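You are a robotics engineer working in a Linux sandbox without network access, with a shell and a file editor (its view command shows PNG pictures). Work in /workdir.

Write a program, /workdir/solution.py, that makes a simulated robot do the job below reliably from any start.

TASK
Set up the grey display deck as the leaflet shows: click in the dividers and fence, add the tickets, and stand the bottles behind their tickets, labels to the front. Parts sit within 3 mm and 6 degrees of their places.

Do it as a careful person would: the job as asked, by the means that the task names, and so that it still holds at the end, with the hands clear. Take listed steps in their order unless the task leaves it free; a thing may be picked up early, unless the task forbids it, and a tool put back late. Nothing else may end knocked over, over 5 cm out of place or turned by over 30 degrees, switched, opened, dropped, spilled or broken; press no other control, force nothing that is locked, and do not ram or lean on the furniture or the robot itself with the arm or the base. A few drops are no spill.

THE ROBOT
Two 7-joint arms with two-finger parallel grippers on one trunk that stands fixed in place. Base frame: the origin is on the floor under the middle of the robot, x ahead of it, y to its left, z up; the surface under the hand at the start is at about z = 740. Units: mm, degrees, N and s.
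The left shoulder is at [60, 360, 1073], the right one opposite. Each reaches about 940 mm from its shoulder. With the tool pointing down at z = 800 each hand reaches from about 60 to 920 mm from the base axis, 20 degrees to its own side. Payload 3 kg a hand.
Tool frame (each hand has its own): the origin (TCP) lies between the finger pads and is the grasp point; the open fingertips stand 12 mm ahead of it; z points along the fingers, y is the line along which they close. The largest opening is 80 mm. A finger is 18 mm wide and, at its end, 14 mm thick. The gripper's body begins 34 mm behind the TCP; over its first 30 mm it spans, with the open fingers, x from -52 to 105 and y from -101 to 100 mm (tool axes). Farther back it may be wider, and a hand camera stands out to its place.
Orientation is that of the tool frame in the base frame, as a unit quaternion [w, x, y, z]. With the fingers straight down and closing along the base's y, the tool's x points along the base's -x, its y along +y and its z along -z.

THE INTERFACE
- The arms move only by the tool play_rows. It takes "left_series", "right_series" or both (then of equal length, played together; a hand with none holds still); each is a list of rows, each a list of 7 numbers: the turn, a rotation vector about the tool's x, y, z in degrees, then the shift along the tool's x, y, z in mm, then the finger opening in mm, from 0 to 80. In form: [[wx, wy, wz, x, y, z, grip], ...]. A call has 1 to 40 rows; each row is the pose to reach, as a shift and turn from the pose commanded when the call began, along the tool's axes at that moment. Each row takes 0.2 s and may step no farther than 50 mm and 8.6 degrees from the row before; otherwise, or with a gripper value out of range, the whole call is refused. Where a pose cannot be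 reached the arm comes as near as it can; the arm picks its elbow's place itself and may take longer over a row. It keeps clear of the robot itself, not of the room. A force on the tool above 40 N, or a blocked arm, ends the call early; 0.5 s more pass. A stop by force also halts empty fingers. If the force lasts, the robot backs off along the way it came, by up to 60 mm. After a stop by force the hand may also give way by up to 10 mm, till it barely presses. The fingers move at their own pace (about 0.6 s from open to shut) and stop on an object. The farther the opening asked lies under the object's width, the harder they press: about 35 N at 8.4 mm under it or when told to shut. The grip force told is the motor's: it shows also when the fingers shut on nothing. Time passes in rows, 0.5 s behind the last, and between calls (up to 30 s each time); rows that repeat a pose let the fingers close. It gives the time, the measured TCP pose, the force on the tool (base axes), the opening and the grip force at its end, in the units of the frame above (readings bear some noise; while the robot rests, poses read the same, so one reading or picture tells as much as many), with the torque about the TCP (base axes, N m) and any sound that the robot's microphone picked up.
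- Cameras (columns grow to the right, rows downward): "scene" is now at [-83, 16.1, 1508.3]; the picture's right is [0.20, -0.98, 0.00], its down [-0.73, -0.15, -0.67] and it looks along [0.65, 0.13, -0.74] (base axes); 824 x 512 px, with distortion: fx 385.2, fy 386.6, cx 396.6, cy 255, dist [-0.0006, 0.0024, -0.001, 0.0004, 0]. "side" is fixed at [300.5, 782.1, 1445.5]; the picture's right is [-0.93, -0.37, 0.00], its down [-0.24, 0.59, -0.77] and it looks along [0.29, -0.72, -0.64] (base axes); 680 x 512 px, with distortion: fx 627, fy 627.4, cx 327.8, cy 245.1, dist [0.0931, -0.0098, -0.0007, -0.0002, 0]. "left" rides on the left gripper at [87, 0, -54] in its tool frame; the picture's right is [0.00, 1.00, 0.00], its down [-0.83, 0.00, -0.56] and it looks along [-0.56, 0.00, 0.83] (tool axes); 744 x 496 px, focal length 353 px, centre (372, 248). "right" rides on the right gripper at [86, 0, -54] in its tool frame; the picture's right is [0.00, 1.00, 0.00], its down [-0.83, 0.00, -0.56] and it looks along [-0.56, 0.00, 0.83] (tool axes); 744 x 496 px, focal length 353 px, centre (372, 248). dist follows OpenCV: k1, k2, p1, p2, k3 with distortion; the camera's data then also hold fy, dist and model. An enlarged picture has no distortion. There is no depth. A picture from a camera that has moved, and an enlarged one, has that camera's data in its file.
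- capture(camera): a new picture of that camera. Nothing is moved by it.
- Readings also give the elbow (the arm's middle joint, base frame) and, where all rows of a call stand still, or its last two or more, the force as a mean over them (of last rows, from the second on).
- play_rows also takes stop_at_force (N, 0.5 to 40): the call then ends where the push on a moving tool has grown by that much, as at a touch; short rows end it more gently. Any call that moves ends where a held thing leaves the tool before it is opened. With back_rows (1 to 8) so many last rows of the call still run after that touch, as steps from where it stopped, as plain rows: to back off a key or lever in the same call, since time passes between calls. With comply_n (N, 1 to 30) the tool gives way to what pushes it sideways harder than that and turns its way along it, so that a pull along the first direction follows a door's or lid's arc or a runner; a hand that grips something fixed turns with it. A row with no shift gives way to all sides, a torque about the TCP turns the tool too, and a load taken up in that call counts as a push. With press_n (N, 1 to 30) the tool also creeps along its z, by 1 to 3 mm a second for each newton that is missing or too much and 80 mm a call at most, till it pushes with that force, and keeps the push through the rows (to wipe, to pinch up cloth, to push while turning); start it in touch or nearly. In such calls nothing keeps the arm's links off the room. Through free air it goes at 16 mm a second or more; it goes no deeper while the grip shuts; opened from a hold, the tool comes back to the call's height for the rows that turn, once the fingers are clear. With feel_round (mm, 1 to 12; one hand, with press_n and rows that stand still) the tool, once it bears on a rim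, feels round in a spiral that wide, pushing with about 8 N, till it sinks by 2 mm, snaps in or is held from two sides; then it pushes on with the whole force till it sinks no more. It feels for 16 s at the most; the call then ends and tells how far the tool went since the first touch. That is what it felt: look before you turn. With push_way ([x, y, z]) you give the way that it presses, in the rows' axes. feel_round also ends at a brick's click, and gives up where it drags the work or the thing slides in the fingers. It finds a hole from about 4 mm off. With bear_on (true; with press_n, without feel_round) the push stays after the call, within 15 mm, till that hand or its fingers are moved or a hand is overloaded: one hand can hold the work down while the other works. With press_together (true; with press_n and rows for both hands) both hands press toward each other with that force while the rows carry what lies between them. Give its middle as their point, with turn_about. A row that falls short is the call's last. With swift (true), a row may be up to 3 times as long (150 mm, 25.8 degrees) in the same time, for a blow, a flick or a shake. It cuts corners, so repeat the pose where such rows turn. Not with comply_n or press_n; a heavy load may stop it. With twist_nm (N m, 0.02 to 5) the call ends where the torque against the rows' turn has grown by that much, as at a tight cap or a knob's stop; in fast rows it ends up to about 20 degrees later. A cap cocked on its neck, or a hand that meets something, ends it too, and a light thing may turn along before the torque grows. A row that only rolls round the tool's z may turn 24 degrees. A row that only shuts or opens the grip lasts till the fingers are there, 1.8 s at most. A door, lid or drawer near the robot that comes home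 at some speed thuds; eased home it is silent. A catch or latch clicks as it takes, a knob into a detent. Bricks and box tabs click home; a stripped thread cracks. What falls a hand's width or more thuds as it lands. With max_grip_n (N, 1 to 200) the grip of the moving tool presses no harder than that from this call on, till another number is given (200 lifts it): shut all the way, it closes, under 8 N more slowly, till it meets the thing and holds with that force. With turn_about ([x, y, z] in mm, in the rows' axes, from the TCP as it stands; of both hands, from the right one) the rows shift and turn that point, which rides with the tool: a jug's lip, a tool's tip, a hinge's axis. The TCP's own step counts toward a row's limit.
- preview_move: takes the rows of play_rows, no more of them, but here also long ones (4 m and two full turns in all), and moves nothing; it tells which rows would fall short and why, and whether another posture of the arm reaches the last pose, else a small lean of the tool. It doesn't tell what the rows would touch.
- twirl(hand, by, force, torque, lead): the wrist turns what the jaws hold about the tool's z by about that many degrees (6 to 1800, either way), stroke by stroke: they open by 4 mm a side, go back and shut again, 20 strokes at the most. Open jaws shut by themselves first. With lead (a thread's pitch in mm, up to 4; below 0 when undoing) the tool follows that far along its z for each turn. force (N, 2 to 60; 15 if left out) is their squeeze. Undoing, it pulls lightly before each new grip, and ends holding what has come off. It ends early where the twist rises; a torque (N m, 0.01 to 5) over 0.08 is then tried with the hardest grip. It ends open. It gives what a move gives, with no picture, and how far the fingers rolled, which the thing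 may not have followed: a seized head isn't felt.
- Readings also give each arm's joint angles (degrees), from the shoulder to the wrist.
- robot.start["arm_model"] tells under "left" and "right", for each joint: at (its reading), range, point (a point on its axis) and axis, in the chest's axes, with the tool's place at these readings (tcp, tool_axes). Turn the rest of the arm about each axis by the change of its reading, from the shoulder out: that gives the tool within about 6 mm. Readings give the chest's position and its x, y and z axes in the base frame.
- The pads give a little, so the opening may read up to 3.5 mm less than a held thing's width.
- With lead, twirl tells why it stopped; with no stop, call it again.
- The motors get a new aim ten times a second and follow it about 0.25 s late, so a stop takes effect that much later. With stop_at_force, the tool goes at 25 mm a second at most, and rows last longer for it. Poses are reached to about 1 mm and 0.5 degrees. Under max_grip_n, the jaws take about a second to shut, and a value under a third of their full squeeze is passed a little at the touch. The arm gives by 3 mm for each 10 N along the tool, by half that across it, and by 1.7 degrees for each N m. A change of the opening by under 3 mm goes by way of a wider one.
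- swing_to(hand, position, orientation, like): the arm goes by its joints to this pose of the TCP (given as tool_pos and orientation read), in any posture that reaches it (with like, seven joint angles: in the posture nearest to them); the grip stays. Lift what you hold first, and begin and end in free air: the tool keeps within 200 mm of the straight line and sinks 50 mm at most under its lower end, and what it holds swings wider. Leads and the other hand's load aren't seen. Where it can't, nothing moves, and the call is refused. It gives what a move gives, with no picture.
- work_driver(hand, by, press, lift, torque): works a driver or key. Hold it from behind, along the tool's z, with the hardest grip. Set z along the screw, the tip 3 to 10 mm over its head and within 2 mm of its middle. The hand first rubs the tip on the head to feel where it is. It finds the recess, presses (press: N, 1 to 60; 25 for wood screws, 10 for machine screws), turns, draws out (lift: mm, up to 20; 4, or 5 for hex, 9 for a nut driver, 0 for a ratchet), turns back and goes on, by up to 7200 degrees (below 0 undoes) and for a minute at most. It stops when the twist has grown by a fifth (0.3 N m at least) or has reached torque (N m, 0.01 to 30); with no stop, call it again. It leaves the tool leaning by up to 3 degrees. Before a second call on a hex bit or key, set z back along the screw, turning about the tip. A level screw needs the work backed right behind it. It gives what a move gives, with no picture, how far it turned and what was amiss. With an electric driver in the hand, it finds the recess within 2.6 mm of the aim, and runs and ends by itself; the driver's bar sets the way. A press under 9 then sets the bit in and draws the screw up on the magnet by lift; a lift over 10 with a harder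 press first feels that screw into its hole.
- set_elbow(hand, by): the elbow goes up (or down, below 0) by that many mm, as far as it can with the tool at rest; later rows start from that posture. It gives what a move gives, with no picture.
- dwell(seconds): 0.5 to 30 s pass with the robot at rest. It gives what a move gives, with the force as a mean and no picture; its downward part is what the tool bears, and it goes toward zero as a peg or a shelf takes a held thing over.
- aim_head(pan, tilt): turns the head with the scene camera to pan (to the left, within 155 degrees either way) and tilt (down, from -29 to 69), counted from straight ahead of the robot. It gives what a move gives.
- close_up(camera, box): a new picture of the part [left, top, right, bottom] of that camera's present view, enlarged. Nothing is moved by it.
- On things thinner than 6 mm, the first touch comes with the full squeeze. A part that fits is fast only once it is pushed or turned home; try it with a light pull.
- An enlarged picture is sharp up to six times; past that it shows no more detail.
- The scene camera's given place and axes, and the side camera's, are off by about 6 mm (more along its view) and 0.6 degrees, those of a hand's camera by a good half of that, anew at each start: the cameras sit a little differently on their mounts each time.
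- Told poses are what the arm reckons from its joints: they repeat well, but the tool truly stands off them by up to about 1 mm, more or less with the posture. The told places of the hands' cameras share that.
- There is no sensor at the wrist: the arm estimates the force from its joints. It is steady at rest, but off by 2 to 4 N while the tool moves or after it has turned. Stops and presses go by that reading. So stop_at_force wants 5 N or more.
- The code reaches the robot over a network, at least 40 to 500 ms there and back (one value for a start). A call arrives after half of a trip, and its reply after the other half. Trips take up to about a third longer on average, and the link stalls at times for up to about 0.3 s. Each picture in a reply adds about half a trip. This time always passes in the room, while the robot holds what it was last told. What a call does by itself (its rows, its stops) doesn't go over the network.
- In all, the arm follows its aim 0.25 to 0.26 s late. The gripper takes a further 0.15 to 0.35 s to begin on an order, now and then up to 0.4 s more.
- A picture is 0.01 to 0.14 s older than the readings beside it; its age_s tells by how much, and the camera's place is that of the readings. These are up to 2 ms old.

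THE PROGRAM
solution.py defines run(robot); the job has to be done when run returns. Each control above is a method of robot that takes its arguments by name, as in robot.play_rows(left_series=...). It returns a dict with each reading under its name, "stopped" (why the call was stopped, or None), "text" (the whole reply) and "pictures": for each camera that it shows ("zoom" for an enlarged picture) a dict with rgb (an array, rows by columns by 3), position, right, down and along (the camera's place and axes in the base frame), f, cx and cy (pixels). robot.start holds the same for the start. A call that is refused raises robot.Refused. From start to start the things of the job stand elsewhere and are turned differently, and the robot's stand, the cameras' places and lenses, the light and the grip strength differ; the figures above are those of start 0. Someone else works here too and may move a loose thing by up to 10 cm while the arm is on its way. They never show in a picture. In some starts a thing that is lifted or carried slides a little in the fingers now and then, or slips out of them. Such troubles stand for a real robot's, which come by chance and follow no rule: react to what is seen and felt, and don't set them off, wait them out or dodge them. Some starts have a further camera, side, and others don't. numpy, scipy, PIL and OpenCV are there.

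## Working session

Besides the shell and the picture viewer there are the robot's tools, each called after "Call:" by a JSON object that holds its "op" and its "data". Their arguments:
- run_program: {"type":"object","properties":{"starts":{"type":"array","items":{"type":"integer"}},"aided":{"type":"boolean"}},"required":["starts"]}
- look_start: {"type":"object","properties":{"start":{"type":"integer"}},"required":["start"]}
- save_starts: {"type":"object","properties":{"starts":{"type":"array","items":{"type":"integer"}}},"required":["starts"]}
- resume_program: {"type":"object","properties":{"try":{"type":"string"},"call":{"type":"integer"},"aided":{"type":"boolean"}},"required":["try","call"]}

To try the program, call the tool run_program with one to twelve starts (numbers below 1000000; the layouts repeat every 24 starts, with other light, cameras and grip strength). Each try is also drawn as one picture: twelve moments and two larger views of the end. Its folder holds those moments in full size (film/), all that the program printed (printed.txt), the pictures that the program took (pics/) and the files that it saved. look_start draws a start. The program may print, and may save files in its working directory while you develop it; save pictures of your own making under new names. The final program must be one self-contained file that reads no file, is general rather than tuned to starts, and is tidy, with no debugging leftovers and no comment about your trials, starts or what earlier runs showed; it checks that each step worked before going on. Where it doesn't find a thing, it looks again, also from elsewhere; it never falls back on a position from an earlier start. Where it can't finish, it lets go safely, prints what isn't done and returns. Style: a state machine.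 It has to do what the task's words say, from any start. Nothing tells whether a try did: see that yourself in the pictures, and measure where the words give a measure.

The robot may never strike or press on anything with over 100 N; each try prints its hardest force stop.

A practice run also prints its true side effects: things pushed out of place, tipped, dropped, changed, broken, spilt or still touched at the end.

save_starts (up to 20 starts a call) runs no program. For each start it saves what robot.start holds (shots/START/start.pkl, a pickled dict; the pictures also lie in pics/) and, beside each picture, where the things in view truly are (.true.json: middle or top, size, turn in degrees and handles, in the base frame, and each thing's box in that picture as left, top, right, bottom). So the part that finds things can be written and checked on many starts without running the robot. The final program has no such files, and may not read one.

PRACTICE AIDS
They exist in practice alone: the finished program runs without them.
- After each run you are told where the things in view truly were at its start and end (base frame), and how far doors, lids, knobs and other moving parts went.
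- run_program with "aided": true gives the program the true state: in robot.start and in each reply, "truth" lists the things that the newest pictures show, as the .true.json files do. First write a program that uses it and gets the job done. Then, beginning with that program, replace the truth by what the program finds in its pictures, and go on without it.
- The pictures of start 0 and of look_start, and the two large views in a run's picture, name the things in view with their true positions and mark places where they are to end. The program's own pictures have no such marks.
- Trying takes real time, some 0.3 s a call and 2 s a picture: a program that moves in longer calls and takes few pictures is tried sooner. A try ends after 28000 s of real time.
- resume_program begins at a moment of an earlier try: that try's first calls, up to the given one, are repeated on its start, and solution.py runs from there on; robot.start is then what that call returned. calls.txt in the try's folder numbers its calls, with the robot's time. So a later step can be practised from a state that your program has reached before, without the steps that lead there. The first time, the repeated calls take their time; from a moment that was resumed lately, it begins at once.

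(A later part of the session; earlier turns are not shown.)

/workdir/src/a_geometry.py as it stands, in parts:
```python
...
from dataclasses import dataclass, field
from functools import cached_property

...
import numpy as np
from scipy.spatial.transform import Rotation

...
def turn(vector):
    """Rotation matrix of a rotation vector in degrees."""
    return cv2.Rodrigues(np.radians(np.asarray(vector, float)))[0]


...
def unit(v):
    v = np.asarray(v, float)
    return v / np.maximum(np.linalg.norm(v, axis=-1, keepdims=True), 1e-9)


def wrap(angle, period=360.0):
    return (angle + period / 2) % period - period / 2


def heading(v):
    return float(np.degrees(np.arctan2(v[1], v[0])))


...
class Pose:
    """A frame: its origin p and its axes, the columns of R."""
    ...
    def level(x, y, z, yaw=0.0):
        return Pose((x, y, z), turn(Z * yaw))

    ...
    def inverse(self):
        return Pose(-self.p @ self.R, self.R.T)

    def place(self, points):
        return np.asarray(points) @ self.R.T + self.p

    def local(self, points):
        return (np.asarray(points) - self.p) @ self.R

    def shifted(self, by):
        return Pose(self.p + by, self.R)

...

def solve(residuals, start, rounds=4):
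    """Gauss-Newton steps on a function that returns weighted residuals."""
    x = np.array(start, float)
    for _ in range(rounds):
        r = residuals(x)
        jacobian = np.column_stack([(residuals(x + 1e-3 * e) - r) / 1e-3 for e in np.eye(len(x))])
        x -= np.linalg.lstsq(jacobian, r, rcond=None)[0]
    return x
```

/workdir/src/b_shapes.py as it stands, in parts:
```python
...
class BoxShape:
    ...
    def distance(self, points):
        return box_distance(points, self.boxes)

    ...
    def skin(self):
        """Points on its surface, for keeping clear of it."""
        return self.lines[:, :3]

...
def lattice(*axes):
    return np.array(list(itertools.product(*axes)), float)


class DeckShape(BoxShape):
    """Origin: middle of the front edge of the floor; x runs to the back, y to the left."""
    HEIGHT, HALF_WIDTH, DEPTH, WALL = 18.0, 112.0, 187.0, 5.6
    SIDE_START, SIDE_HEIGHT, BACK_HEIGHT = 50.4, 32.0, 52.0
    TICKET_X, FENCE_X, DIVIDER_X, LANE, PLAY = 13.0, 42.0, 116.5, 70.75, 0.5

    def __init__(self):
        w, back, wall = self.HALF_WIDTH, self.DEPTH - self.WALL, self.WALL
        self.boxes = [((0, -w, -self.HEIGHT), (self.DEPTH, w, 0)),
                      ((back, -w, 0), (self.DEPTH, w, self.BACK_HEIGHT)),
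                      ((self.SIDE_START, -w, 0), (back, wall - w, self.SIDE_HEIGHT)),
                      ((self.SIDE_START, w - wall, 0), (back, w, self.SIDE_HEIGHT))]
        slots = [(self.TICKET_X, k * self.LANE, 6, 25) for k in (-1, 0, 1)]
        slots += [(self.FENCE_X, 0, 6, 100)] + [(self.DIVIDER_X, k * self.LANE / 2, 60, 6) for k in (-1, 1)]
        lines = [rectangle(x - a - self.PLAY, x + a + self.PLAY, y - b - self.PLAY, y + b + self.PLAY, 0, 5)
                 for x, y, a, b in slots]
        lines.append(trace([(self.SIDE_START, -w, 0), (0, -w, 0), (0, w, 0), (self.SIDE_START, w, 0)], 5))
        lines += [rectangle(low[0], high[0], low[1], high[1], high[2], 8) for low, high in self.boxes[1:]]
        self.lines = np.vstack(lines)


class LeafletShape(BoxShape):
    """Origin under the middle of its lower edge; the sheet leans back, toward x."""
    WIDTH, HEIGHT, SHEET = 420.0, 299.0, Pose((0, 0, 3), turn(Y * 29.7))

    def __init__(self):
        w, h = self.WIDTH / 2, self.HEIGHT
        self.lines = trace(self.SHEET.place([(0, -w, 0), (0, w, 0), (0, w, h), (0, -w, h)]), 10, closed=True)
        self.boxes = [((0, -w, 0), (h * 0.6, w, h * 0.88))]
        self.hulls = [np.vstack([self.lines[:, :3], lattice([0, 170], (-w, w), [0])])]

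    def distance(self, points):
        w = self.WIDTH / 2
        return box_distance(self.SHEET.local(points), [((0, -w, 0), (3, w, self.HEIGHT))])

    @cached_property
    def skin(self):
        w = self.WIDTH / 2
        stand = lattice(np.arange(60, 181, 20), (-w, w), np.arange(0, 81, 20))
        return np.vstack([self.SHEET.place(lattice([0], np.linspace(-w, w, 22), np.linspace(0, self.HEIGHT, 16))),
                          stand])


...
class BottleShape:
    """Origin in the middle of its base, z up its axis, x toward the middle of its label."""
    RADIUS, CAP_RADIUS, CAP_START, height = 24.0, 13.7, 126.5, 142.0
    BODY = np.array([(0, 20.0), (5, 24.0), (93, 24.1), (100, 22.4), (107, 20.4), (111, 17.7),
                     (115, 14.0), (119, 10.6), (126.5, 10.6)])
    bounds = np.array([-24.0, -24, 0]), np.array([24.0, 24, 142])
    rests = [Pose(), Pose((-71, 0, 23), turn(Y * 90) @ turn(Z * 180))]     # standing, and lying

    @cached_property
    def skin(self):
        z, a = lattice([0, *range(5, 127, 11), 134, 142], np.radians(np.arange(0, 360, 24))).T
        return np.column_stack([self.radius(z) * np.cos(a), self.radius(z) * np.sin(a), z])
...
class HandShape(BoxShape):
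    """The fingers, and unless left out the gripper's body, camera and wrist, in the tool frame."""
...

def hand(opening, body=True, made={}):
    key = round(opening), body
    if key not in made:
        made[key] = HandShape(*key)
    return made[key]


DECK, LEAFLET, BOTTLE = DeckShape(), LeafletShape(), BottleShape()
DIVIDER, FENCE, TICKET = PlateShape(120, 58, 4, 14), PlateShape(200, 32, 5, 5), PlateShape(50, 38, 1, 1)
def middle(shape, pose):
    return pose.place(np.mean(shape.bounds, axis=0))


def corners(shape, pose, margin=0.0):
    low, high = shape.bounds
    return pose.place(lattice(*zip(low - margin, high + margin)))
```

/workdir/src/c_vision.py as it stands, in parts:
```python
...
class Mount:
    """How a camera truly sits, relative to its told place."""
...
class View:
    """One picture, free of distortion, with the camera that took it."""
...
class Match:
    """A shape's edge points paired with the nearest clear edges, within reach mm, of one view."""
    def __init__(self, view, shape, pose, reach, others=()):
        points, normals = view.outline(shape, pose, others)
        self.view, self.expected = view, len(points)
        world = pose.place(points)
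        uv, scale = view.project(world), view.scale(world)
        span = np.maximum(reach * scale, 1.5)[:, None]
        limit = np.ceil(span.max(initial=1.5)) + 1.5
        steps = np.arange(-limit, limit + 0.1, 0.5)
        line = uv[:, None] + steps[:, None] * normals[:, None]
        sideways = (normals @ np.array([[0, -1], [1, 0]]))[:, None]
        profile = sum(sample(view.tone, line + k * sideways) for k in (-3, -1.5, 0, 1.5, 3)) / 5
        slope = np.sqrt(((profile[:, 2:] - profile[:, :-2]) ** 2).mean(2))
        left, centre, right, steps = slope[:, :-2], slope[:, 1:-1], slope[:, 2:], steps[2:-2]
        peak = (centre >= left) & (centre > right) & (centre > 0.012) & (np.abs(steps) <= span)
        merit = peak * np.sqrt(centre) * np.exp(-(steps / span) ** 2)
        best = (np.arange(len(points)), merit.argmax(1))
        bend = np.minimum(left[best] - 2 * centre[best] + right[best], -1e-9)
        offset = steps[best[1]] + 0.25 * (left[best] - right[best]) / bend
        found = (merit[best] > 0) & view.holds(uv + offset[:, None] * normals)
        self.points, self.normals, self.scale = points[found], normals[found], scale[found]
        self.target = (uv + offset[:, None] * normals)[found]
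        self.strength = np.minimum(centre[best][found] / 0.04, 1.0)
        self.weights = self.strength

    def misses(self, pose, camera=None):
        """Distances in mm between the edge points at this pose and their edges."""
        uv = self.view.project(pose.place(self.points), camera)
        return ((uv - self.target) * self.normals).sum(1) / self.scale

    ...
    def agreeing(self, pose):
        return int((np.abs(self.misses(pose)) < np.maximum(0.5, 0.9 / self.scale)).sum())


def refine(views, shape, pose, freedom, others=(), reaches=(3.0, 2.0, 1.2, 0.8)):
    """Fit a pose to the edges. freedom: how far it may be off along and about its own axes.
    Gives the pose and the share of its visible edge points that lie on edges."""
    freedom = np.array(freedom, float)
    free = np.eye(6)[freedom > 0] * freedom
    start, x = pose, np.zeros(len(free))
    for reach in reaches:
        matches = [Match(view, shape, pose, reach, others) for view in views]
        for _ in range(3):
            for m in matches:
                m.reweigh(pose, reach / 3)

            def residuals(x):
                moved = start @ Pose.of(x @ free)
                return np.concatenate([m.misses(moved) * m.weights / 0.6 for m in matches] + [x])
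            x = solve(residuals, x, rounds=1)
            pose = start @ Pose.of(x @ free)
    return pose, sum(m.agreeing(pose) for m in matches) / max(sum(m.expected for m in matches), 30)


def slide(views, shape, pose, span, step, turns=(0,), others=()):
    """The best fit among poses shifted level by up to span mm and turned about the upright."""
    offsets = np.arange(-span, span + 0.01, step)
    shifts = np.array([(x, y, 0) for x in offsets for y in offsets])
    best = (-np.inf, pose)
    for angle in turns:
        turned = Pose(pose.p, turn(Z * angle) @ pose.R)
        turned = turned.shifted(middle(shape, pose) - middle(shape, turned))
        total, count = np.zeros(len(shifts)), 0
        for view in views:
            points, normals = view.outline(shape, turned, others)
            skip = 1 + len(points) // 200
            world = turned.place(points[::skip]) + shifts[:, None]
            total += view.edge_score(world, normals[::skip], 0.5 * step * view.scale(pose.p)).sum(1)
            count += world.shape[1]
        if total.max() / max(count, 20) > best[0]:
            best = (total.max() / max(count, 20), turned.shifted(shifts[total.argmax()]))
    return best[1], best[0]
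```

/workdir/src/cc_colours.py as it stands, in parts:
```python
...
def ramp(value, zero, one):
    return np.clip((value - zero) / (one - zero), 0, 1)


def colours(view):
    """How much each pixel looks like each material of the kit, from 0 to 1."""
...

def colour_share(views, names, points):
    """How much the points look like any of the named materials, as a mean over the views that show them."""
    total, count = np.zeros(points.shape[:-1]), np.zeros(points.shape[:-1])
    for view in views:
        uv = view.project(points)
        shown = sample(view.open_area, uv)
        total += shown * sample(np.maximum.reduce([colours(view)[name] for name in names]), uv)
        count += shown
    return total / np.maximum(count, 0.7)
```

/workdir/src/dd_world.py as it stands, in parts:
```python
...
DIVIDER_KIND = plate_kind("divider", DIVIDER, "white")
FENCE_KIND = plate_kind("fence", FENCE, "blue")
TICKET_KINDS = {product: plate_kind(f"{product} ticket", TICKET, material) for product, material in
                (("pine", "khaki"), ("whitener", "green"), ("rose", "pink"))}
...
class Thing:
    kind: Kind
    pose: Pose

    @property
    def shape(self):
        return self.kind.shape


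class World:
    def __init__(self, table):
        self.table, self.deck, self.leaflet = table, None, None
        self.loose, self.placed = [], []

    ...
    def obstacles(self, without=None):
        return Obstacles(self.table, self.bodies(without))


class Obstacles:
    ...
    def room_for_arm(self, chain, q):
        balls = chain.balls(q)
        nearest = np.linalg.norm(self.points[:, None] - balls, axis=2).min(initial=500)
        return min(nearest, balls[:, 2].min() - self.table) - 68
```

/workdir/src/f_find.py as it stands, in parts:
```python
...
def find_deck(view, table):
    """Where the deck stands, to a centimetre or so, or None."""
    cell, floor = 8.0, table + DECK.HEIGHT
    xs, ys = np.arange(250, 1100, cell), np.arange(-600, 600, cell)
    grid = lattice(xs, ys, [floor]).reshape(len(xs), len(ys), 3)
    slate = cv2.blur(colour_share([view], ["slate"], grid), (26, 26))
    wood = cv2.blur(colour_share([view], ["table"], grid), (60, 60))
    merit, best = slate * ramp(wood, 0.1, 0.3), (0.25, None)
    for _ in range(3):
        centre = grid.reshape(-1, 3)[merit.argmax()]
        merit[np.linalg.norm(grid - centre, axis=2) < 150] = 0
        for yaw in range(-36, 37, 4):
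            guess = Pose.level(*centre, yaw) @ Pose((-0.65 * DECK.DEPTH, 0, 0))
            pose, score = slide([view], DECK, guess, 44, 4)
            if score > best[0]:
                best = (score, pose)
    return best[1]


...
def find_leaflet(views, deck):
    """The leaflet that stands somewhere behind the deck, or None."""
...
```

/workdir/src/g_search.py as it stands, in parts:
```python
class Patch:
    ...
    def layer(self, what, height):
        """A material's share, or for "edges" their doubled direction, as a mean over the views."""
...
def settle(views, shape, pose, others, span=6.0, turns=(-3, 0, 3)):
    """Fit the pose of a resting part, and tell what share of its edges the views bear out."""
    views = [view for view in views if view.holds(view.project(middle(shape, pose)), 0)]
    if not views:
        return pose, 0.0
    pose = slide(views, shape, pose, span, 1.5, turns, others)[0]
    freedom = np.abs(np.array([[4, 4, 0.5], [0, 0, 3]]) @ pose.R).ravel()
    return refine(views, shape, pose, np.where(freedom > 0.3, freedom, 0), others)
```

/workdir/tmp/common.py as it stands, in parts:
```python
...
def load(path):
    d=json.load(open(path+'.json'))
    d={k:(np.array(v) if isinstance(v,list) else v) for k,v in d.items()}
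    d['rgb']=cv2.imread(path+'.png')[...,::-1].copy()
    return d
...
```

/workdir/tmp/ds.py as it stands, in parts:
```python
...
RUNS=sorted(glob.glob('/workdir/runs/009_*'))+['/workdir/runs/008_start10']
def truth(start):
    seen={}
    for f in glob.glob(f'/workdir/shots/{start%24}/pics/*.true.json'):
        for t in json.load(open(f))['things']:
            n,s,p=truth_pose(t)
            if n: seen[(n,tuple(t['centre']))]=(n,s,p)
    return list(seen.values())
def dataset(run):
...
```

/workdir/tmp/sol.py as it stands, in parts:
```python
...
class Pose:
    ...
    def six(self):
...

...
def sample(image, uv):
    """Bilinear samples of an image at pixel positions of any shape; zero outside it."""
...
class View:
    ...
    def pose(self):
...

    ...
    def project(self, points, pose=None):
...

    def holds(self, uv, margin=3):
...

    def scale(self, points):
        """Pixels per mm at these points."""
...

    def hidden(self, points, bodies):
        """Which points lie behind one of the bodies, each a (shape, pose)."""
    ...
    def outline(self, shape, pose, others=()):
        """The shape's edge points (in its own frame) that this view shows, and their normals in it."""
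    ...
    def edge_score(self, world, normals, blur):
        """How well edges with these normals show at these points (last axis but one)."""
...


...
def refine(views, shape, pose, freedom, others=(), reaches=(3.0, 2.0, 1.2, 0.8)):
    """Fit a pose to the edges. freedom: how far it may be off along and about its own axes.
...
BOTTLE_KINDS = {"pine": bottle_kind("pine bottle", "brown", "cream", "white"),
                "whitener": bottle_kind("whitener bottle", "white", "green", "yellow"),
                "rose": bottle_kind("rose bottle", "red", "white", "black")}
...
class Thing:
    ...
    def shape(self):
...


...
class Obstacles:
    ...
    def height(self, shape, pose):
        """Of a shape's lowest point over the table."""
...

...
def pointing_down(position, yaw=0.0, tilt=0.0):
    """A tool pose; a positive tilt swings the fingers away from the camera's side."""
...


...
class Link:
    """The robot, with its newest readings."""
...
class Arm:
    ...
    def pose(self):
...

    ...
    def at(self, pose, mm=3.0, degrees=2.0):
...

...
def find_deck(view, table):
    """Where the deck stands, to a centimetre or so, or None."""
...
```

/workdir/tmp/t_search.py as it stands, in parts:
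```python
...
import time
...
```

View /workdir/tmp/m2.png

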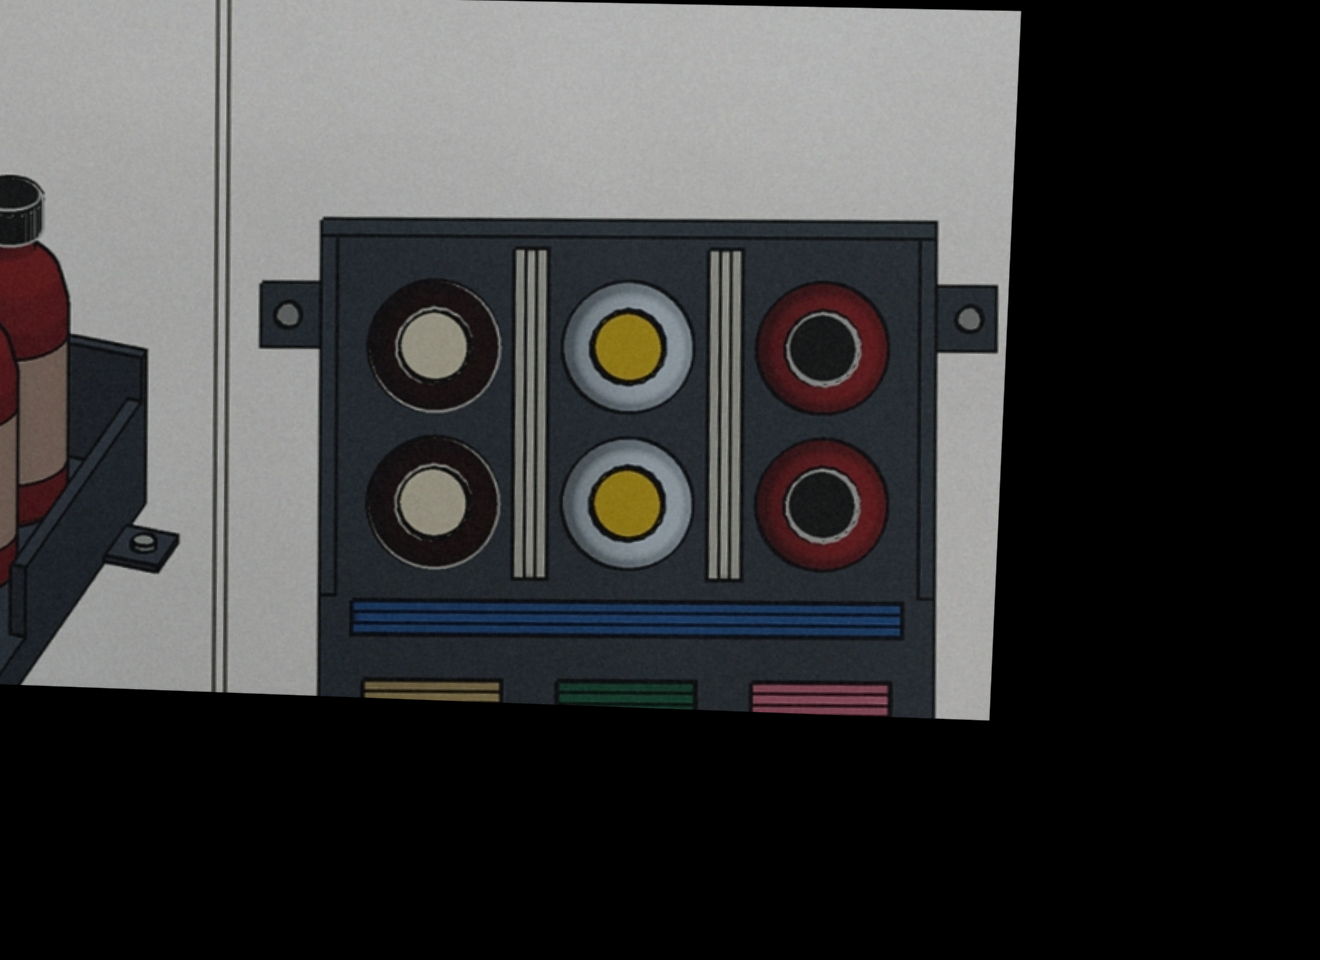

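```bash
cd /workdir
python3 - <<'E'
p='/workdir/src/b_shapes.py'
s=open(p).read()
s=s.replace("TICKET_X, FENCE_X, DIVIDER_X, LANE, PLAY = 13.0, 42.0, 116.5, 70.75, 0.5","TICKET_X, FENCE_X, DIVIDER_X, LANE, PLAY = 13.0, 42.0, 116.5, 70.75, 0.5\n    FRONT_ROW_X, BACK_ROW_X = 84.0, 141.0")
s=s.replace("Pose((0, 0, 3), turn(Y * 29.7))","Pose((0, 0, 4.5), turn(Y * 29.7))")
open(p,'w').write(s)
p='/workdir/src/f_find.py'
s=open(p).read()
s+='''def plan_points(leaflet):
    """On the leaflet's view from above: for each lane from the left, the middles of its two bottles."""
    points = lattice([0], (-126.4, -150.8, -175.2), (61.2, 80.4)).reshape(3, 2, 3)
    return (leaflet @ LEAFLET.SHEET).place(points)


def read_lanes(view, leaflet):
    """The products of the lanes from left to right, by their colours on the leaflet, or None."""
    ring = np.array([turn(X * angle) @ Y for angle in range(0, 360, 45)]) @ (leaflet @ LEAFLET.SHEET).R.T
    centres = plan_points(leaflet)[:, :, None]
    fit = {}
    for product, kind in BOTTLE_KINDS.items():
        (body, _), _, (cap, _) = kind.paints
        fit[product] = (colour_share([view], body, centres + 6.3 * ring)
                        + colour_share([view], cap, centres + 2.0 * ring)).mean((1, 2))
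    orders = sorted((sum(fit[product][lane] for lane, product in enumerate(order)), order)
                    for order in itertools.permutations(BOTTLE_KINDS))
    return orders[-1][1] if orders[-1][0] - orders[-2][0] > 0.5 else None


'''
s=s.replace('["slate"]','"slate"').replace('["table"]','"table"')
open(p,'w').write(s)
p='/workdir/src/cc_colours.py'
s=open(p).read()
s=s.replace("def colour_share(views, names, points)","def colour_share(views, material, points)").replace("look like any of the named materials","look like the material").replace("sample(np.maximum.reduce([colours(view)[name] for name in names]), uv)","sample(colours(view)[material], uv)")
open(p,'w').write(s)
E
cat > src/h_facing.py <<'E'
def frontal(view, points, normals, others):
    """How squarely a view sees each surface point; zero where it does not."""
    flat = points.reshape(-1, 3)
    shown = view.holds(view.project(flat)) & ~view.hidden(flat, [*view.blockers, *others])
    return np.maximum((unit(view.pose.p - points) * normals).sum(-1), 0) * shown.reshape(points.shape[:-1])


def around(pose, angles, heights):
    """Points on a bottle's side, a row for each height, and their normals."""
    a = np.radians(angles)
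    normals = np.column_stack([np.cos(a), np.sin(a), 0 * a])
    return pose.place(BOTTLE.RADIUS * normals + np.multiply.outer(heights, Z)[:, None]), normals @ pose.R.T


def label_roughly(views, pose, others):
    """The turn about a bottle's axis to the middle of its label, from where label and bare side show."""
    angles, evidence = np.arange(-180, 180, 4.0), 0
    points, normals = around(pose, angles, np.array([11, 16, 86, 90, 28, 36, 44, 52, 62, 72.0]))
    for view in views:
        tones = sample(view.tone, view.project(points))
        contrast = np.linalg.norm(np.median(tones[4:], 0)[None] - tones[:4], axis=2).min(0)
        weight = ramp(frontal(view, points[2:], normals, others).min(0), 0.25, 0.5)
        evidence = evidence + weight * (2 * ramp(contrast, 0.15, 0.4) - 1)
    offsets = np.abs(wrap(angles[:, None] - angles))
    return angles[(np.tanh((BOTTLE.LABEL_SPAN / 2 - offsets) / 25) @ np.tanh(evidence)).argmax()]


def label_exactly(views, pose, others):
    """The same turn from the round mark in the middle of the label, or None if no view shows that."""
    pixel = np.radians(BOTTLE.RADIUS)
    x, z = np.meshgrid(np.arange(-29, 30) * pixel, np.arange(-22, 23) * pixel)
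    mark = (np.hypot(x, z) < 8.8) & ~((z > -5.2) & (np.abs(x) < 0.42 * (5.8 - z)))
    mark = cv2.GaussianBlur(mark.astype(np.float32), (0, 0), 1.5)
    angles = np.arange(-209, 210.0)
    points, normals = around(pose, angles, BOTTLE.MARK_HEIGHT + np.arange(-30, 31) * pixel)
    sightings = []
    for view in views:
        strip = sample(view.tone, view.project(points)).mean(2)
        square = frontal(view, points[30], normals, others)
        weight = np.minimum(square[8:-50], square[50:-8]) * square[29:-29]
        fit = np.abs(cv2.matchTemplate(strip, mark, cv2.TM_CCOEFF_NORMED)).max(0) * (weight > 0.04)
        i = fit.argmax()
        if fit[i] > 0.62:
            sightings.append((weight[i] * min(view.scale(points[30, i + 29]), 3) * fit[i] ** 4, angles[i + 29]))
    if not sightings:
        return None
    weights, found = np.array(sightings).T
    offsets = wrap(found - found[weights.argmax()])
    return found[weights.argmax()] + np.average(offsets, weights=weights * (np.abs(offsets) < 12))


def print_evidence(views, pose, others):
    """Positive if a ticket's print is on the side where this pose has it (its -y), negative if opposite."""
    evidence = 0.0
    for view, side in itertools.product(views, (-1, 1)):
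        points = pose.place(lattice(np.arange(-16, 17, 1.5), [2 * side], np.arange(15, 32, 1.5)))
        square = frontal(view, points, side * pose.R[:, 1], others).min()
        tones = sample(view.tone, view.project(points))
        pattern = np.linalg.norm(tones - tones.mean(0), axis=1).mean()
        evidence -= side * ramp(square * view.scale(pose.p), 0.25, 0.8) * (2 * ramp(pattern, 0.07, 0.17) - 1)
    return evidence


def corner_evidence(views, pose, others):
    """Positive if a divider's big round corner is at the end where this pose has it, negative if opposite."""
    evidence = 0.0
    for view, (sign, turned) in itertools.product(views, ((1, pose), (-1, pose @ HALF_TURN))):
        points, normals = view.outline(DIVIDER, turned, others)
        corner = (np.abs(points[:, 0]) > 50) & (points[:, 2] > 48)
        square = abs(unit(view.pose.p - pose.p) @ pose.R[:, 1])
        if corner.sum() > 3:
            score = view.edge_score(turned.place(points[corner]), normals[corner], 0.8).mean()
            evidence += sign * 5 * score * ramp(square * view.scale(pose.p), 0.2, 0.8)
    return evidence


def face(views, shape, pose, others):
    """The pose turned so that label, print or round corner is where the views show it, and how sure that is."""
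    if shape is BOTTLE:
        exact = label_exactly(views, pose, others)
        angle = label_roughly(views, pose, others) if exact is None else exact
        return pose @ Pose(R=turn(Z * angle)), 0.5 if exact is None else 1.0
    evidence = {TICKET: print_evidence, DIVIDER: corner_evidence}.get(shape, lambda *_: 1.0)(views, pose, others)
    return pose if evidence >= 0 else pose @ HALF_TURN, abs(evidence)


E
python3 - <<'E'
p='/workdir/src/b_shapes.py'
s=open(p).read()
s=s.replace("    BODY = np.array(","    LABEL_SPAN, MARK_HEIGHT = 216.0, 67.7\n    BODY = np.array(")
open(p,'w').write(s)
p='/workdir/src/a_geometry.py'
s=open(p).read()
s=s.replace("def solve(","HALF_TURN = Pose.level(0, 0, 0, 180)\n\n\ndef solve(")
open(p,'w').write(s)
E
./build.sh; cat > tmp/t_face.py <<'E'
from ds import *
for run in RUNS:
    deck,views,tr=dataset(run); vs=views['zoom']+views['left']+views['right']
    leaf=find_leaflet(views['scene']+views['zoom']+views['left'][1:3]+views['right'][1:3],deck)
    out=[str(read_lanes(views['zoom'][1],leaf))]
    for n,s,p in sorted(tr,key=lambda t:t[0][::-1]):
        others=[(DECK,deck),(LEAFLET,leaf)]+[(a,b) for _,a,b in tr if b is not p]
        p=refine([v for v in vs if v.holds(v.project(p.p))][:8],s,p,(1,1,1,0,0,0),others)[0]
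        if s is BOTTLE:
            e=label_exactly(vs,p,others); out.append('%s%d/%s'%(n[0] if p.lean>9 else n[0].upper(),label_roughly(vs,p,others),'-' if e is None else '%d'%e))
        elif s is TICKET: out.append('T%s%.1f'%(n[0],print_evidence(vs,p,others)))
        elif s is DIVIDER: out.append('D%.1f'%corner_evidence(vs,p,others))
    print(run[-2:],*out)
E
cd tmp; time python3 t_face.py
```

```text
27 ('pine', 'whitener', 'rose') p32/27 p-20/-19 r-20/-17 R4/- w28/28 w28/26 D2.9 D2.4 Tp1.3 Tr1.8 Tw2.5
29 ('pine', 'whitener', 'rose') p24/27 p-24/-18 r-20/-20 R0/-1 w32/26 w24/26 D4.2 D5.7 Tp2.0 Tr1.7 Tw1.3
33 ('pine', 'whitener', 'rose') p32/27 p-20/-16 r-12/-16 R4/3 w24/27 w32/27 D3.8 D2.9 Tp2.7 Tr2.0 Tw1.8
38 ('pine', 'whitener', 'rose') p32/27 p-12/-15 r-16/-20 R4/2 w20/27 w36/27 D3.0 D1.6 Tp1.4 Tr1.2 Tw1.6
41 ('pine', 'whitener', 'rose') p32/27 p-20/-16 r-12/-19 R0/0 w24/26 w32/26 D3.4 D6.8 Tp2.3 Tr2.3 Tw2.5
43 ('pine', 'whitener', 'rose') p32/27 p-20/-17 r-20/-20 R0/-1 w28/26 w32/26 D4.0 D1.8 Tp2.3 Tr2.5 Tw1.9
46 ('pine', 'whitener', 'rose') p32/26 p-20/-17 r-20/-23 R4/4 w32/26 w32/25 D3.5 D6.7 Tp2.9 Tr2.8 Tw1.3
49 ('pine', 'whitener', 'rose') p28/25 p-24/-18 r-20/-16 R4/4 w4/26 w36/25 D3.1 D3.7 Tp2.5 Tr2.5 Tw3.0
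10 ('pine', 'whitener', 'rose') p28/28 p-20/-18 r-20/- R4/0 w28/25 w72/26 D2.0 D7.9 Tp2.2 Tr1.6 Tw1.9
real	0m51.191s
user	0m50.715s
sys	0m1.012s
```

```bash
cd /workdir && cat >> src/g_search.py <<'E'
def borne_out(views, shape, pose, others):
    """The share of a part's edges that the views show at this pose, or less if one of its ends is missing."""
    matches = [Match(view, shape, pose, 1.2, others) for view in views]
    low, high = shape.bounds
    axis = (high - low).argmax()
    expected = np.concatenate([m.expected[:, axis] for m in matches])
    shown = np.concatenate([m.points[m.agreeing(pose), axis] for m in matches])
    shares = [len(shown) / max(len(expected), 20)]
    for end in (low[axis], high[axis]):
        count = (np.abs(expected - end) < 14).sum()
        shares.append(0.25 + (np.abs(shown - end) < 14).sum() / count if count > 5 else 1)
    return min(shares)


def overlap(shape, pose, bodies):
    points = pose.place(shape.skin)
    return any(other.distance(at.local(points)).min() < 0.5 for other, at in bodies)


def find_parts(patch, kinds, known):
    """Things of these kinds (a kind may be listed twice) that a patch shows beside the known bodies."""
    guesses = [(merit, kind, level @ rest) for kind in dict.fromkeys(kinds) for rest in kind.shape.rests
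               for merit, level in patch.guesses(kind, rest, 2 + 2 * kinds.count(kind))]
    found, missing = [], list(kinds)
    for merit, kind, pose in sorted(guesses, key=lambda guess: -guess[0]):
        bodies = [(thing.shape, thing.pose) for thing in found]
        if merit > 0.35 and kind in missing and not overlap(kind.shape, pose, bodies):
            pose, share = settle(patch.views, kind.shape, pose, known + bodies)
            print("  guess", kind.name, "%.2f %.2f" % (merit, share), middle(kind.shape, pose).round())
            if share > 0.42 and merit * share > 0.22:
                found.append(Thing(kind, pose))
                missing.remove(kind)
    for thing in found:
        others = known + [(other.shape, other.pose) for other in found if other is not thing]
        thing.pose, thing.sure = face(patch.views, thing.shape, thing.pose, others)
    return found


class TableMap:
    """Where the table is bare but for the known parts."""

    def __init__(self, patch, things):
        bare = (patch.layer("table", 0) > 0.4).astype(np.uint8)
        for thing in things:
            cells = (corners(thing.shape, thing.pose, 18)[:, :2] - patch.low) / patch.CELL
            cv2.fillConvexPoly(bare, cv2.convexHull(cells.astype(np.int32)), 1)
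        bare = np.pad(cv2.medianBlur(bare, 5)[1:-1, 1:-1], 1)
        self.room = cv2.distanceTransform(bare, cv2.DIST_L2, 3) * patch.CELL
        self.low, self.cell = patch.low, patch.CELL

    def bare_around(self, points):
        """How far the bare table reaches round the points."""
        return sample(self.room, (points[..., :2] - self.low) / self.cell)


E
python3 - <<'E'
p='/workdir/src/c_vision.py'
s=open(p).read()
s=s.replace("self.view, self.expected = view, len(points)","self.view, self.expected = view, points")
s=s.replace("return int((np.abs(self.misses(pose)) < np.maximum(0.5, 0.9 / self.scale)).sum())","return np.abs(self.misses(pose)) < np.maximum(0.5, 0.9 / self.scale)")
s=s.replace("sum(m.agreeing(pose) for m in matches) / max(sum(m.expected for m in matches), 30)","sum(m.agreeing(pose).sum() for m in matches) / max(sum(len(m.expected) for m in matches), 30)")
a=s.index("def slide(")
s=s[:a]+'''def slide(views, shape, pose, span, step, turns=(0,), others=(), axes=np.eye(3)):
    """The best fit among poses shifted by up to span mm along two axes and turned about the third."""
    offsets = np.arange(-span, span + 0.01, step)
    shifts = lattice(offsets, offsets) @ axes[:2]
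    best = (-np.inf, pose)
    for angle in turns:
        turned = Pose(pose.p, turn(axes[2] * angle) @ pose.R)
        turned = turned.shifted(middle(shape, pose) - middle(shape, turned))
        total, count = np.zeros(len(shifts)), 0
        for view in views:
            points, normals = view.outline(shape, turned, others)
            skip = 1 + len(points) // 200
            world = turned.place(points[::skip]) + shifts[:, None]
            blur = min(0.5 * step * view.scale(middle(shape, pose)), 6)
            total += view.edge_score(world, normals[::skip], blur).sum(1)
            count += world.shape[1]
        if total.max() / max(count, 20) > best[0]:
            best = (total.max() / max(count, 20), turned.shifted(shifts[total.argmax()]))
    return best[1], best[0]


'''
open(p,'w').write(s)
p='/workdir/src/g_search.py'
s=open(p).read()
s=s.replace('''    views = [view for view in views if view.holds(view.project(middle(shape, pose)), 0)]
    if not views:''','''    centre = middle(shape, pose)[None]
    views = [view for view in views if view.holds(view.project(centre), 0) and not view.hidden(centre, others)]
    views = sorted(views, key=lambda view: -view.scale(centre[0]))[:7]
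    if not views:''')
open(p,'w').write(s)
p='/workdir/src/dd_world.py'
s=open(p).read()
s=s.replace('''    kind: Kind
    pose: Pose

''','''    kind: Kind
    pose: Pose
    sure: float = 1.0     # of which way it faces

''')
s=s.replace("self.table, self.deck, self.leaflet = table, None, None","self.table, self.deck, self.leaflet, self.map = table, None, None, None")
open(p,'w').write(s)
E
cat > src/i_plan.py <<'E'
# ----------------------------------------------------------------------------
# Choosing hand, grasp and way
# ----------------------------------------------------------------------------

@dataclass(eq=False)
class Grasp:
    pose: Pose       # of the tool, in the part's frame
    width: float     # of the part between the pads
    slack: float     # the fingers come and go this much wider
    cost: float
    onward: bool     # it can take a standing part into the deck, or stand a lying one up


def plate_grasps(shape):
    """By its faces, at its top edge."""
    offsets = [s * x for x in (0, 15, 30, 58) for s in ((1, -1) if x else (1,)) if x < shape.length / 2 - 15]
    return [Grasp(pointing_down((x, 0, shape.height - depth), yaw, tilt), shape.THICKNESS, 14,
                  abs(x) / 20 + abs(tilt) / 12 + (8 - depth) / 8, True)
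            for x, depth, yaw, tilt in itertools.product(offsets, (8, 3), (0, 180), (0, 10, -10, 20, -20))]


def cap_grasps():
    """From above; for the deck, the camera must be on the label's side."""
    return [Grasp(pointing_down((0, 0, 135), 180 + yaw, tilt), 2 * BOTTLE.CAP_RADIUS, 14,
                  min(abs(yaw), 60) / 30 + abs(tilt) / 10, abs(yaw) <= 40 and tilt >= 0)
            for yaw in range(-180, 180, 20) for tilt in (0, 8, 16, 24, -12, -24)]


def body_grasps(pose):
    """Across a lying bottle; to stand it up, the camera must be on the cap's side."""
    up = heading(pose.R[2])
    grasps = []
    for roll, pitch, end in itertools.product((0, 8, -8, 16, -16), (0, 9, 18), (1, -1)):
        out = turn(Z * (up + roll)) @ turn(-Y * pitch)
        axes = out @ np.column_stack([end * Z, end * Y, -X])
        grasps.append(Grasp(Pose(Z * 72 + 3 * out[:, 0], axes), 2 * BOTTLE.RADIUS, 12,
                            abs(roll) / 8 + pitch / 40, end > 0))
    return grasps


def grasps_for(shape, pose):
    if shape is BOTTLE:
        return cap_grasps() if pose.lean < 45 else body_grasps(pose)
    return plate_grasps(shape)


@dataclass(eq=False)
class Move:
    """One hand takes a thing and sets it down at the target."""
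    cost: float
    thing: Thing
    arm: Arm
    grasp: Grasp
    target: Pose = None


class Planner:
    """Finds the next move that brings one thing nearer to its place."""
    DETOUR = 4.0     # the cost of setting a thing down on the way

    def __init__(self, world, arms, thing):
        self.world, self.arms, self.thing = world, arms, thing
        self.obstacles = world.obstacles(without=thing)

    def tightness(self, arm, grasp, tool, posture):
        """The cost of how near the hand comes to other things at a grasp and on its way in."""
        shape = hand(grasp.width + grasp.slack)
        room = min(self.obstacles.room(shape, tool @ Pose(-Z * back)) for back in (0, 12, 30))
        if room < 2.5 or self.obstacles.room_for_arm(arm.chain, posture) < 8:
            return np.inf
        body = tool.place(shape.skin[shape.skin[:, 2] < -34 + 1e-6])
        unknown = (body[:, 2] < self.world.table + 45) & (self.world.map.bare_around(body) == 0)
        return 4 * np.exp(-room / 4) + 1.5 * unknown.any()

    def holds(self, pose, grasps):
        """The moves that can take the thing at this pose, cheapest first."""
        moves = []
        for arm in self.arms if grasps else ():
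            tools = [pose @ grasp.pose for grasp in grasps]
            postures, strains = arm.chain.inverse(tools)
            strains = (strains + arm.chain.inverse([tool.shifted(Z * 70) for tool in tools], postures)[1]) / 2
            moves += [Move(grasp.cost + strain + self.tightness(arm, grasp, tool, posture), self.thing, arm, grasp)
                      for grasp, tool, posture, strain in zip(grasps, tools, postures, strains) if strain < np.inf]
        return sorted((move for move in moves if move.cost < np.inf), key=lambda move: move.cost)

    def spots(self, goal):
        """A few free places on the table, each with its cost."""
        shape = self.thing.shape
        reach = np.ptp(shape.bounds, axis=0)[:2].max() / 2 if self.thing.pose.lean < 45 else 50
        grid = self.world.deck.place(lattice(np.arange(-260, 200, 15), np.arange(-400, 400, 15), [-DECK.HEIGHT]))
        bare = self.world.map.bare_around(grid)
        free = cKDTree(self.obstacles.points[:, :2]).query(grid[:, :2])[0]
        way = sum(np.linalg.norm(grid - end.p, axis=1) for end in (self.thing.pose, goal))
        costs = way / 400 + 2 * np.exp((reach - np.minimum(bare, free)) / 50)
        costs[(bare < reach + 20) | (free < reach + 25)] = np.inf
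        spots = []
        while len(spots) < 5 and costs.min() < np.inf:
            spots.append((costs.min(), grid[costs.argmin()]))
            costs[np.linalg.norm(grid - spots[-1][1], axis=1) < 70] = np.inf
        return spots

    def via(self, firsts, seconds, rest, goal):
        """The best of the first moves, to a spot on the table from which a second one can go on."""
        stages = [(cost, Pose.level(*spot, yaw) @ rest)
                  for cost, spot in self.spots(goal) for yaw in range(0, 360, 24)]
        legs = [[move for arm in self.arms for move in [m for m in moves if m.arm is arm][:3]]
                for moves in (firsts, seconds)]
        if not (stages and legs[0] and legs[1]):
            return None
        reach = {move: move.arm.chain.inverse([stage @ move.grasp.pose for _, stage in stages])
                 for move in legs[0] + legs[1]}

        @cache
        def tightness(move, i):
            return self.tightness(move.arm, move.grasp, stages[i][1] @ move.grasp.pose, reach[move][0][i])
        options = [(cost + a.cost + b.cost + reach[a][1][i] + reach[b][1][i] + (a.arm is not b.arm), a, b, i)
                   for a in legs[0] for b in legs[1] for i, (cost, _) in enumerate(stages)]
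        best = Move(np.inf, self.thing, None, None)
        for cost, a, b, i in sorted(options, key=lambda option: option[0]):
            if cost >= best.cost:
                break
            cost += tightness(a, i) + tightness(b, i)
            if cost < best.cost and self.obstacles.distance(self.thing.shape, stages[i][1]) > 15:
                best = Move(cost, self.thing, a.arm, a.grasp, stages[i][1])
        return best if best.arm else None

    def next_move(self, goal):
        """Straight to the goal if that is easy, else by way of the table; None if there is no way."""
        shape, pose = self.thing.shape, self.thing.pose
        lasts = self.holds(goal, [grasp for grasp in grasps_for(shape, goal) if grasp.onward])
        grasps = grasps_for(shape, pose)
        if pose.lean > 45:
            firsts = self.holds(pose, grasps)
            move = self.via([m for m in firsts if m.grasp.onward], lasts, Pose(), goal)
            raisers = sorted((grasp for grasp in grasps if grasp.onward), key=lambda grasp: grasp.cost)[:1]
            centre = middle(shape, pose)
            return move or self.via(firsts, [Move(self.DETOUR, self.thing, arm, grasp)
                                             for arm in self.arms for grasp in raisers],
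                                    pose.shifted(-np.array([*centre[:2], self.world.table])), goal)
        ends = {(move.arm, move.grasp): move.cost - move.grasp.cost for move in lasts}
        direct = min((Move(m.cost + ends[m.arm, m.grasp], self.thing, m.arm, m.grasp, goal)
                      for m in self.holds(pose, list(dict.fromkeys(last.grasp for last in lasts)))
                      if (m.arm, m.grasp) in ends), key=lambda move: move.cost, default=None)
        if direct and direct.cost < self.DETOUR + 3:
            return direct
        staged = self.via(self.holds(pose, grasps), lasts, Pose(), goal)
        return direct if direct and (not staged or direct.cost < staged.cost + self.DETOUR - 2) else staged


E
sed -i 's/^from functools import cached_property/from functools import cache, cached_property/; s/^from scipy.spatial.transform import Rotation/from scipy.spatial import cKDTree\nfrom scipy.spatial.transform import Rotation/' src/a_geometry.py
python3 - <<'E'
p='/workdir/src/b_shapes.py'
s=open(p).read()
a=s.index("def hand(opening"); b=s.index("DECK, LEAFLET, BOTTLE =")
s=s[:a]+'''@cache
def hand(opening, body=True):
    return HandShape(opening, body)


'''+s[b:]
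open(p,'w').write(s)
E
./build.sh; cat > tmp/t_plan2.py <<'E'
from ds import *
import time,sys
from multiprocessing import Pool
cv2.setNumThreads(1)
kinds={k.name:k for k in [DIVIDER_KIND,FENCE_KIND,*TICKET_KINDS.values(),*BOTTLE_KINDS.values()]}
class R: pass
DECKS={}
def setup(start):
    s=pickle.load(open(f'/workdir/shots/{start%24}/start.pkl','rb')); r=R(); r.start=s
    link=Link(r); world=World(740.); arms=[Arm(link,world,'left'),Arm(link,world,'right')]
    d=find_deck(View(s['pictures']['scene'],Mount()),740)
    world.deck=Pose((round((d.p[0]-588)/50)*50+588,round(d.p[1]/50)*50,758)); world.leaflet=world.deck@Pose((215,0,-18))
    for n,sh,p in truth(start):
        if sh is BOTTLE and p.lean>45: p=p@Pose(R=turn(Z*(-18 if 'rose' in n else 27)))
        world.loose.append(Thing(kinds[n],p))
    class M:
        def bare_around(self,P):
            q=world.deck.local(P); return np.maximum(np.minimum(q[...,0]+280,420-np.abs(q[...,1])),0)
    world.map=M(); return world,arms
def steps():
    L=DECK.LANE; S=[(DIVIDER_KIND,Pose.level(116.5,k*L/2,-8,180)) for k in (1,-1)]+[(FENCE_KIND,Pose.level(42,0,-8,90))]
    P=('pine','whitener','rose')
    S+=[(TICKET_KINDS[p],Pose.level(13,(1-i)*L,-8,-90)) for i,p in enumerate(P)]
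    for x in (141,84): S+=[(BOTTLE_KINDS[p],Pose.level(x,(1-i)*L,0,180)) for i,p in list(enumerate(P))[::-1]]
    return S
def one(start):
    world,arms=setup(start); out=[]; t0=time.time()
    for kind,goal in steps():
        goal=world.deck@goal; txt=kind.name[0]+':'; things=[t for t in world.loose if t.kind is kind]
        for _ in range(4):
            ms=[m for t in things for g in ([goal,goal@HALF_TURN] if kind is FENCE_KIND else [goal]) for m in [Planner(world,arms,t).next_move(g)] if m]
            if not ms: txt+='NONE'; m=Move(0,things[0],0,0,goal); break
            m=min(ms,key=lambda m:m.cost); things=[m.thing]; m.thing.pose=m.target
            tool=m.target@m.grasp.pose
            txt+='%s%.0f'%(m.arm.side[0].upper(),m.cost)+('(t%d)'%(180-tool.lean) if tool.lean<179 else '')+('(x%d)'%m.grasp.pose.p[0] if m.thing.shape is not BOTTLE and m.grasp.pose.p[0] else '')
            if np.linalg.norm(m.target.p-goal.p)<1: break
        m.thing.pose=goal; world.loose.remove(m.thing); world.placed.append(m.thing); out.append(txt)
    print(start,world.deck.p[:2],'%.0fs'%(time.time()-t0),*out,flush=True)
if __name__=='__main__': Pool(2).map(one,[int(a) for a in sys.argv[1:]],1)
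E
cd tmp; time OMP_NUM_THREADS=1 python3 t_plan2.py 0 14 3 5
```

```text
14 [688.  50.] 16s d:R5(t19)(x30) d:R4(t19) f:R5(x-15) p:L2 w:L3 r:L2 r:L10(t11)R4(t23) w:R7(t90)L3(t16) p:L7(t72)L2(t7) r:NONE w:L5(t81)L2 p:L4(t90)L1
0 [588.  50.] 19s d:R1 d:R1 f:R2 p:R2 w:L2 r:NONE r:L3 w:R5(t90)L1 p:L5(t81)L2 r:L6(t90)R0 w:L6(t72)L1 p:L3(t90)L1
5 [638. 100.] 13s d:L4(t19) d:R3(t9) f:R5(x-15) p:L2 w:L2 r:L2 r:L5(t7) w:R5(t81)L1 p:L5(t72)L1 r:NONE w:L5(t72)L1 p:L3(t90)L1
3 [638. 150.] 17s d:L1 d:L2(t9) f:R6(t9)(x-58) p:L2 w:L2 r:L4 r:L1 w:R5(t81)L1 p:L5(t81)L1 r:NONE w:L4(t72)L1 p:L3(t81)L1
real	0m36.056s
user	1m9.947s
sys	0m0.335s
```

```bash
cd /workdir/tmp && cat > dbg.py <<'E'
from t_plan2 import *
def show(start,idx):
    world,arms=setup(start)
    for i,(kind,goal) in enumerate(steps()):
        goal=world.deck@goal; things=sorted([t for t in world.loose if t.kind is kind],key=lambda t:t.pose.lean); t=things[0]
        if i==idx:
            P=Planner(world,arms,t); print(t.kind.name,t.pose.six())
            G=grasps_for(t.shape,t.pose)
            for arm in arms:
                q,s=arm.chain.inverse([t.pose@g.pose for g in G])
                L=[(round(g.cost+st,1),round(P.obstacles.distance(hand(g.width+g.slack),t.pose@g.pose),1),round(P.obstacles.height(hand(g.width+g.slack),t.pose@g.pose),1),g.onward,qq.round().tolist()) for g,st,qq in zip(G,s,q) if st<np.inf]
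                print(arm.side,len(L),sorted(L)[:4])
            print('goal',[(m.arm.side,round(m.cost,1)) for m in P.holds(goal,grasps_for(t.shape,goal))[:4]]); print(P.spots(goal)); return
        t.pose=goal
show(0,5); show(14,9); show(5,9); show(3,9)
E
python3 dbg.py | sed 's/np.float64//g'
```

```text
rose ticket [564. 151. 740.  -0.  -0. -96.]
left 15 [((0.2), (0.4), (18.0), True, [16.0, 31.0, 5.0, 126.0, -7.0, 23.0, -68.0]), ((0.9), (0.4), (23.0), True, [16.0, 31.0, 6.0, 126.0, -7.0, 23.0, -68.0]), ((1.1), (0.4), (16.6), True, [8.0, 32.0, 13.0, 128.0, 9.0, 19.0, -86.0]), ((1.2), (0.4), (16.6), True, [18.0, 32.0, 5.0, 123.0, -25.0, 30.0, -52.0])]
right 10 [((0.3), (0.4), (18.0), True, [41.0, 54.0, 5.0, 82.0, -6.0, 44.0, -36.0]), ((0.9), (0.4), (23.0), True, [41.0, 53.0, 5.0, 83.0, -6.0, 45.0, -36.0]), ((1.0), (0.4), (16.6), True, [36.0, 51.0, 10.0, 90.0, -1.0, 31.0, -41.0]), ((1.4), (0.4), (16.6), True, [43.0, 58.0, 6.0, 72.0, -13.0, 59.0, -30.0])]
goal [('right', (1.6)), ('left', (1.6)), ('right', (2.2)), ('left', (2.2))]
[((1.1265993679557211), array([493., 115., 740.])), ((1.298381524701666), array([433., 160., 740.])), ((1.4429098555098365), array([523.,  40., 740.])), ((1.5889776955991608), array([418., 235., 740.])), ((1.605134394993211), array([ 553., -155.,  740.]))]
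rose bottle [829.   -20.75 758.     0.     0.   180.  ]
left 7 [((4.1), (10.7), (138.4), True, [29.0, 63.0, -2.0, 52.0, -14.0, 44.0, 36.0]), ((4.3), (8.0), (138.4), True, [26.0, 61.0, 1.0, 57.0, -5.0, 38.0, 10.0]), ((5.0), (9.8), (138.4), True, [21.0, 62.0, 9.0, 56.0, -2.0, 39.0, -16.0]), ((5.7), (8.0), (138.4), False, [21.0, 62.0, 10.0, 56.0, -17.0, 39.0, -165.0])]
right 12 [((3.3), (10.6), (139.0), True, [24.0, 62.0, 2.0, 51.0, -10.0, 53.0, 30.0]), ((3.3), (10.7), (138.4), True, [27.0, 57.0, -3.0, 63.0, -12.0, 38.0, 34.0]), ((3.6), (12.2), (139.0), True, [22.0, 61.0, 4.0, 54.0, -5.0, 49.0, 6.0]), ((3.7), (13.6), (138.4), True, [19.0, 56.0, 7.0, 66.0, -12.0, 34.0, 10.0])]
goal [('right', (1.5)), ('right', (1.7)), ('right', (2.0)), ('right', (2.0))]
[((1.4783351486899554), array([563.,  25., 740.])), ((1.5936168996703415), array([ 833., -125.,  740.])), ((1.6002566594995413), array([548., 100., 740.])), ((1.6747209554900382), array([ 698., -125.,  740.])), ((1.7730288340832177), array([623., -20., 740.]))]
rose bottle [779.    29.25 758.     0.     0.   180.  ]
left 59 [((1.5), (10.5), (139.9), True, [23.0, 53.0, 3.0, 66.0, -7.0, 54.0, 29.0]), ((1.7), (10.5), (141.0), True, [22.0, 60.0, 5.0, 50.0, -5.0, 69.0, 26.0]), ((2.0), (10.6), (139.0), True, [26.0, 49.0, -0.0, 76.0, -10.0, 42.0, 32.0]), ((2.1), (9.6), (139.9), True, [22.0, 52.0, 4.0, 67.0, -5.0, 53.0, 7.0])]
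right 28 [((2.4), (10.6), (139.0), True, [29.0, 55.0, 0.0, 64.0, -11.0, 48.0, 36.0]), ((2.7), (10.5), (139.9), True, [27.0, 62.0, 4.0, 49.0, -8.0, 62.0, 32.0]), ((2.9), (12.2), (139.0), True, [27.0, 54.0, 2.0, 67.0, -6.0, 44.0, 12.0]), ((3.0), (10.7), (138.4), True, [34.0, 52.0, -6.0, 73.0, -13.0, 36.0, 40.0])]
goal [('left', (0.3)), ('right', (0.8)), ('left', (1.0)), ('left', (1.0))]
[((1.4626451844747177), array([513.,  45., 740.])), ((1.5407910925517836), array([513., 120., 740.])), ((1.7114849061692359), array([498., 195., 740.])), ((1.7658620996583945), array([ 753., -225.,  740.])), ((1.7852126184427641), array([573.,   0., 740.]))]
rose bottle [779.    79.25 758.     0.     0.   180.  ]
left 68 [((0.8), (10.5), (141.0), True, [16.0, 54.0, 9.0, 63.0, -8.0, 64.0, 25.0]), ((1.2), (10.5), (139.9), True, [16.0, 48.0, 8.0, 74.0, -11.0, 51.0, 28.0]), ((1.4), (10.2), (141.0), True, [16.0, 54.0, 8.0, 63.0, -7.0, 64.0, 44.0]), ((1.4), (10.4), (141.0), True, [18.0, 54.0, 6.0, 63.0, -5.0, 64.0, 4.0])]
right 12 [((3.5), (10.7), (138.4), True, [35.0, 59.0, -4.0, 60.0, -15.0, 42.0, 43.0]), ((3.8), (12.2), (139.0), True, [30.0, 62.0, 3.0, 52.0, -7.0, 50.0, 15.0]), ((3.8), (13.6), (138.4), True, [33.0, 56.0, -1.0, 65.0, -7.0, 35.0, 17.0]), ((4.4), (24.5), (139.0), True, [28.0, 62.0, 5.0, 53.0, -2.0, 50.0, -9.0])]
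goal [('left', (0.2)), ('left', (0.9)), ('left', (0.9)), ('left', (1.0))]
[((1.4761373526333728), array([513., 110., 740.])), ((1.569396779329597), array([498., 185., 740.])), ((1.7540238768361904), array([498., 260., 740.])), ((1.763633938391965), array([ 708., -160.,  740.])), ((1.7811375754880538), array([468.,  50., 740.]))]
```

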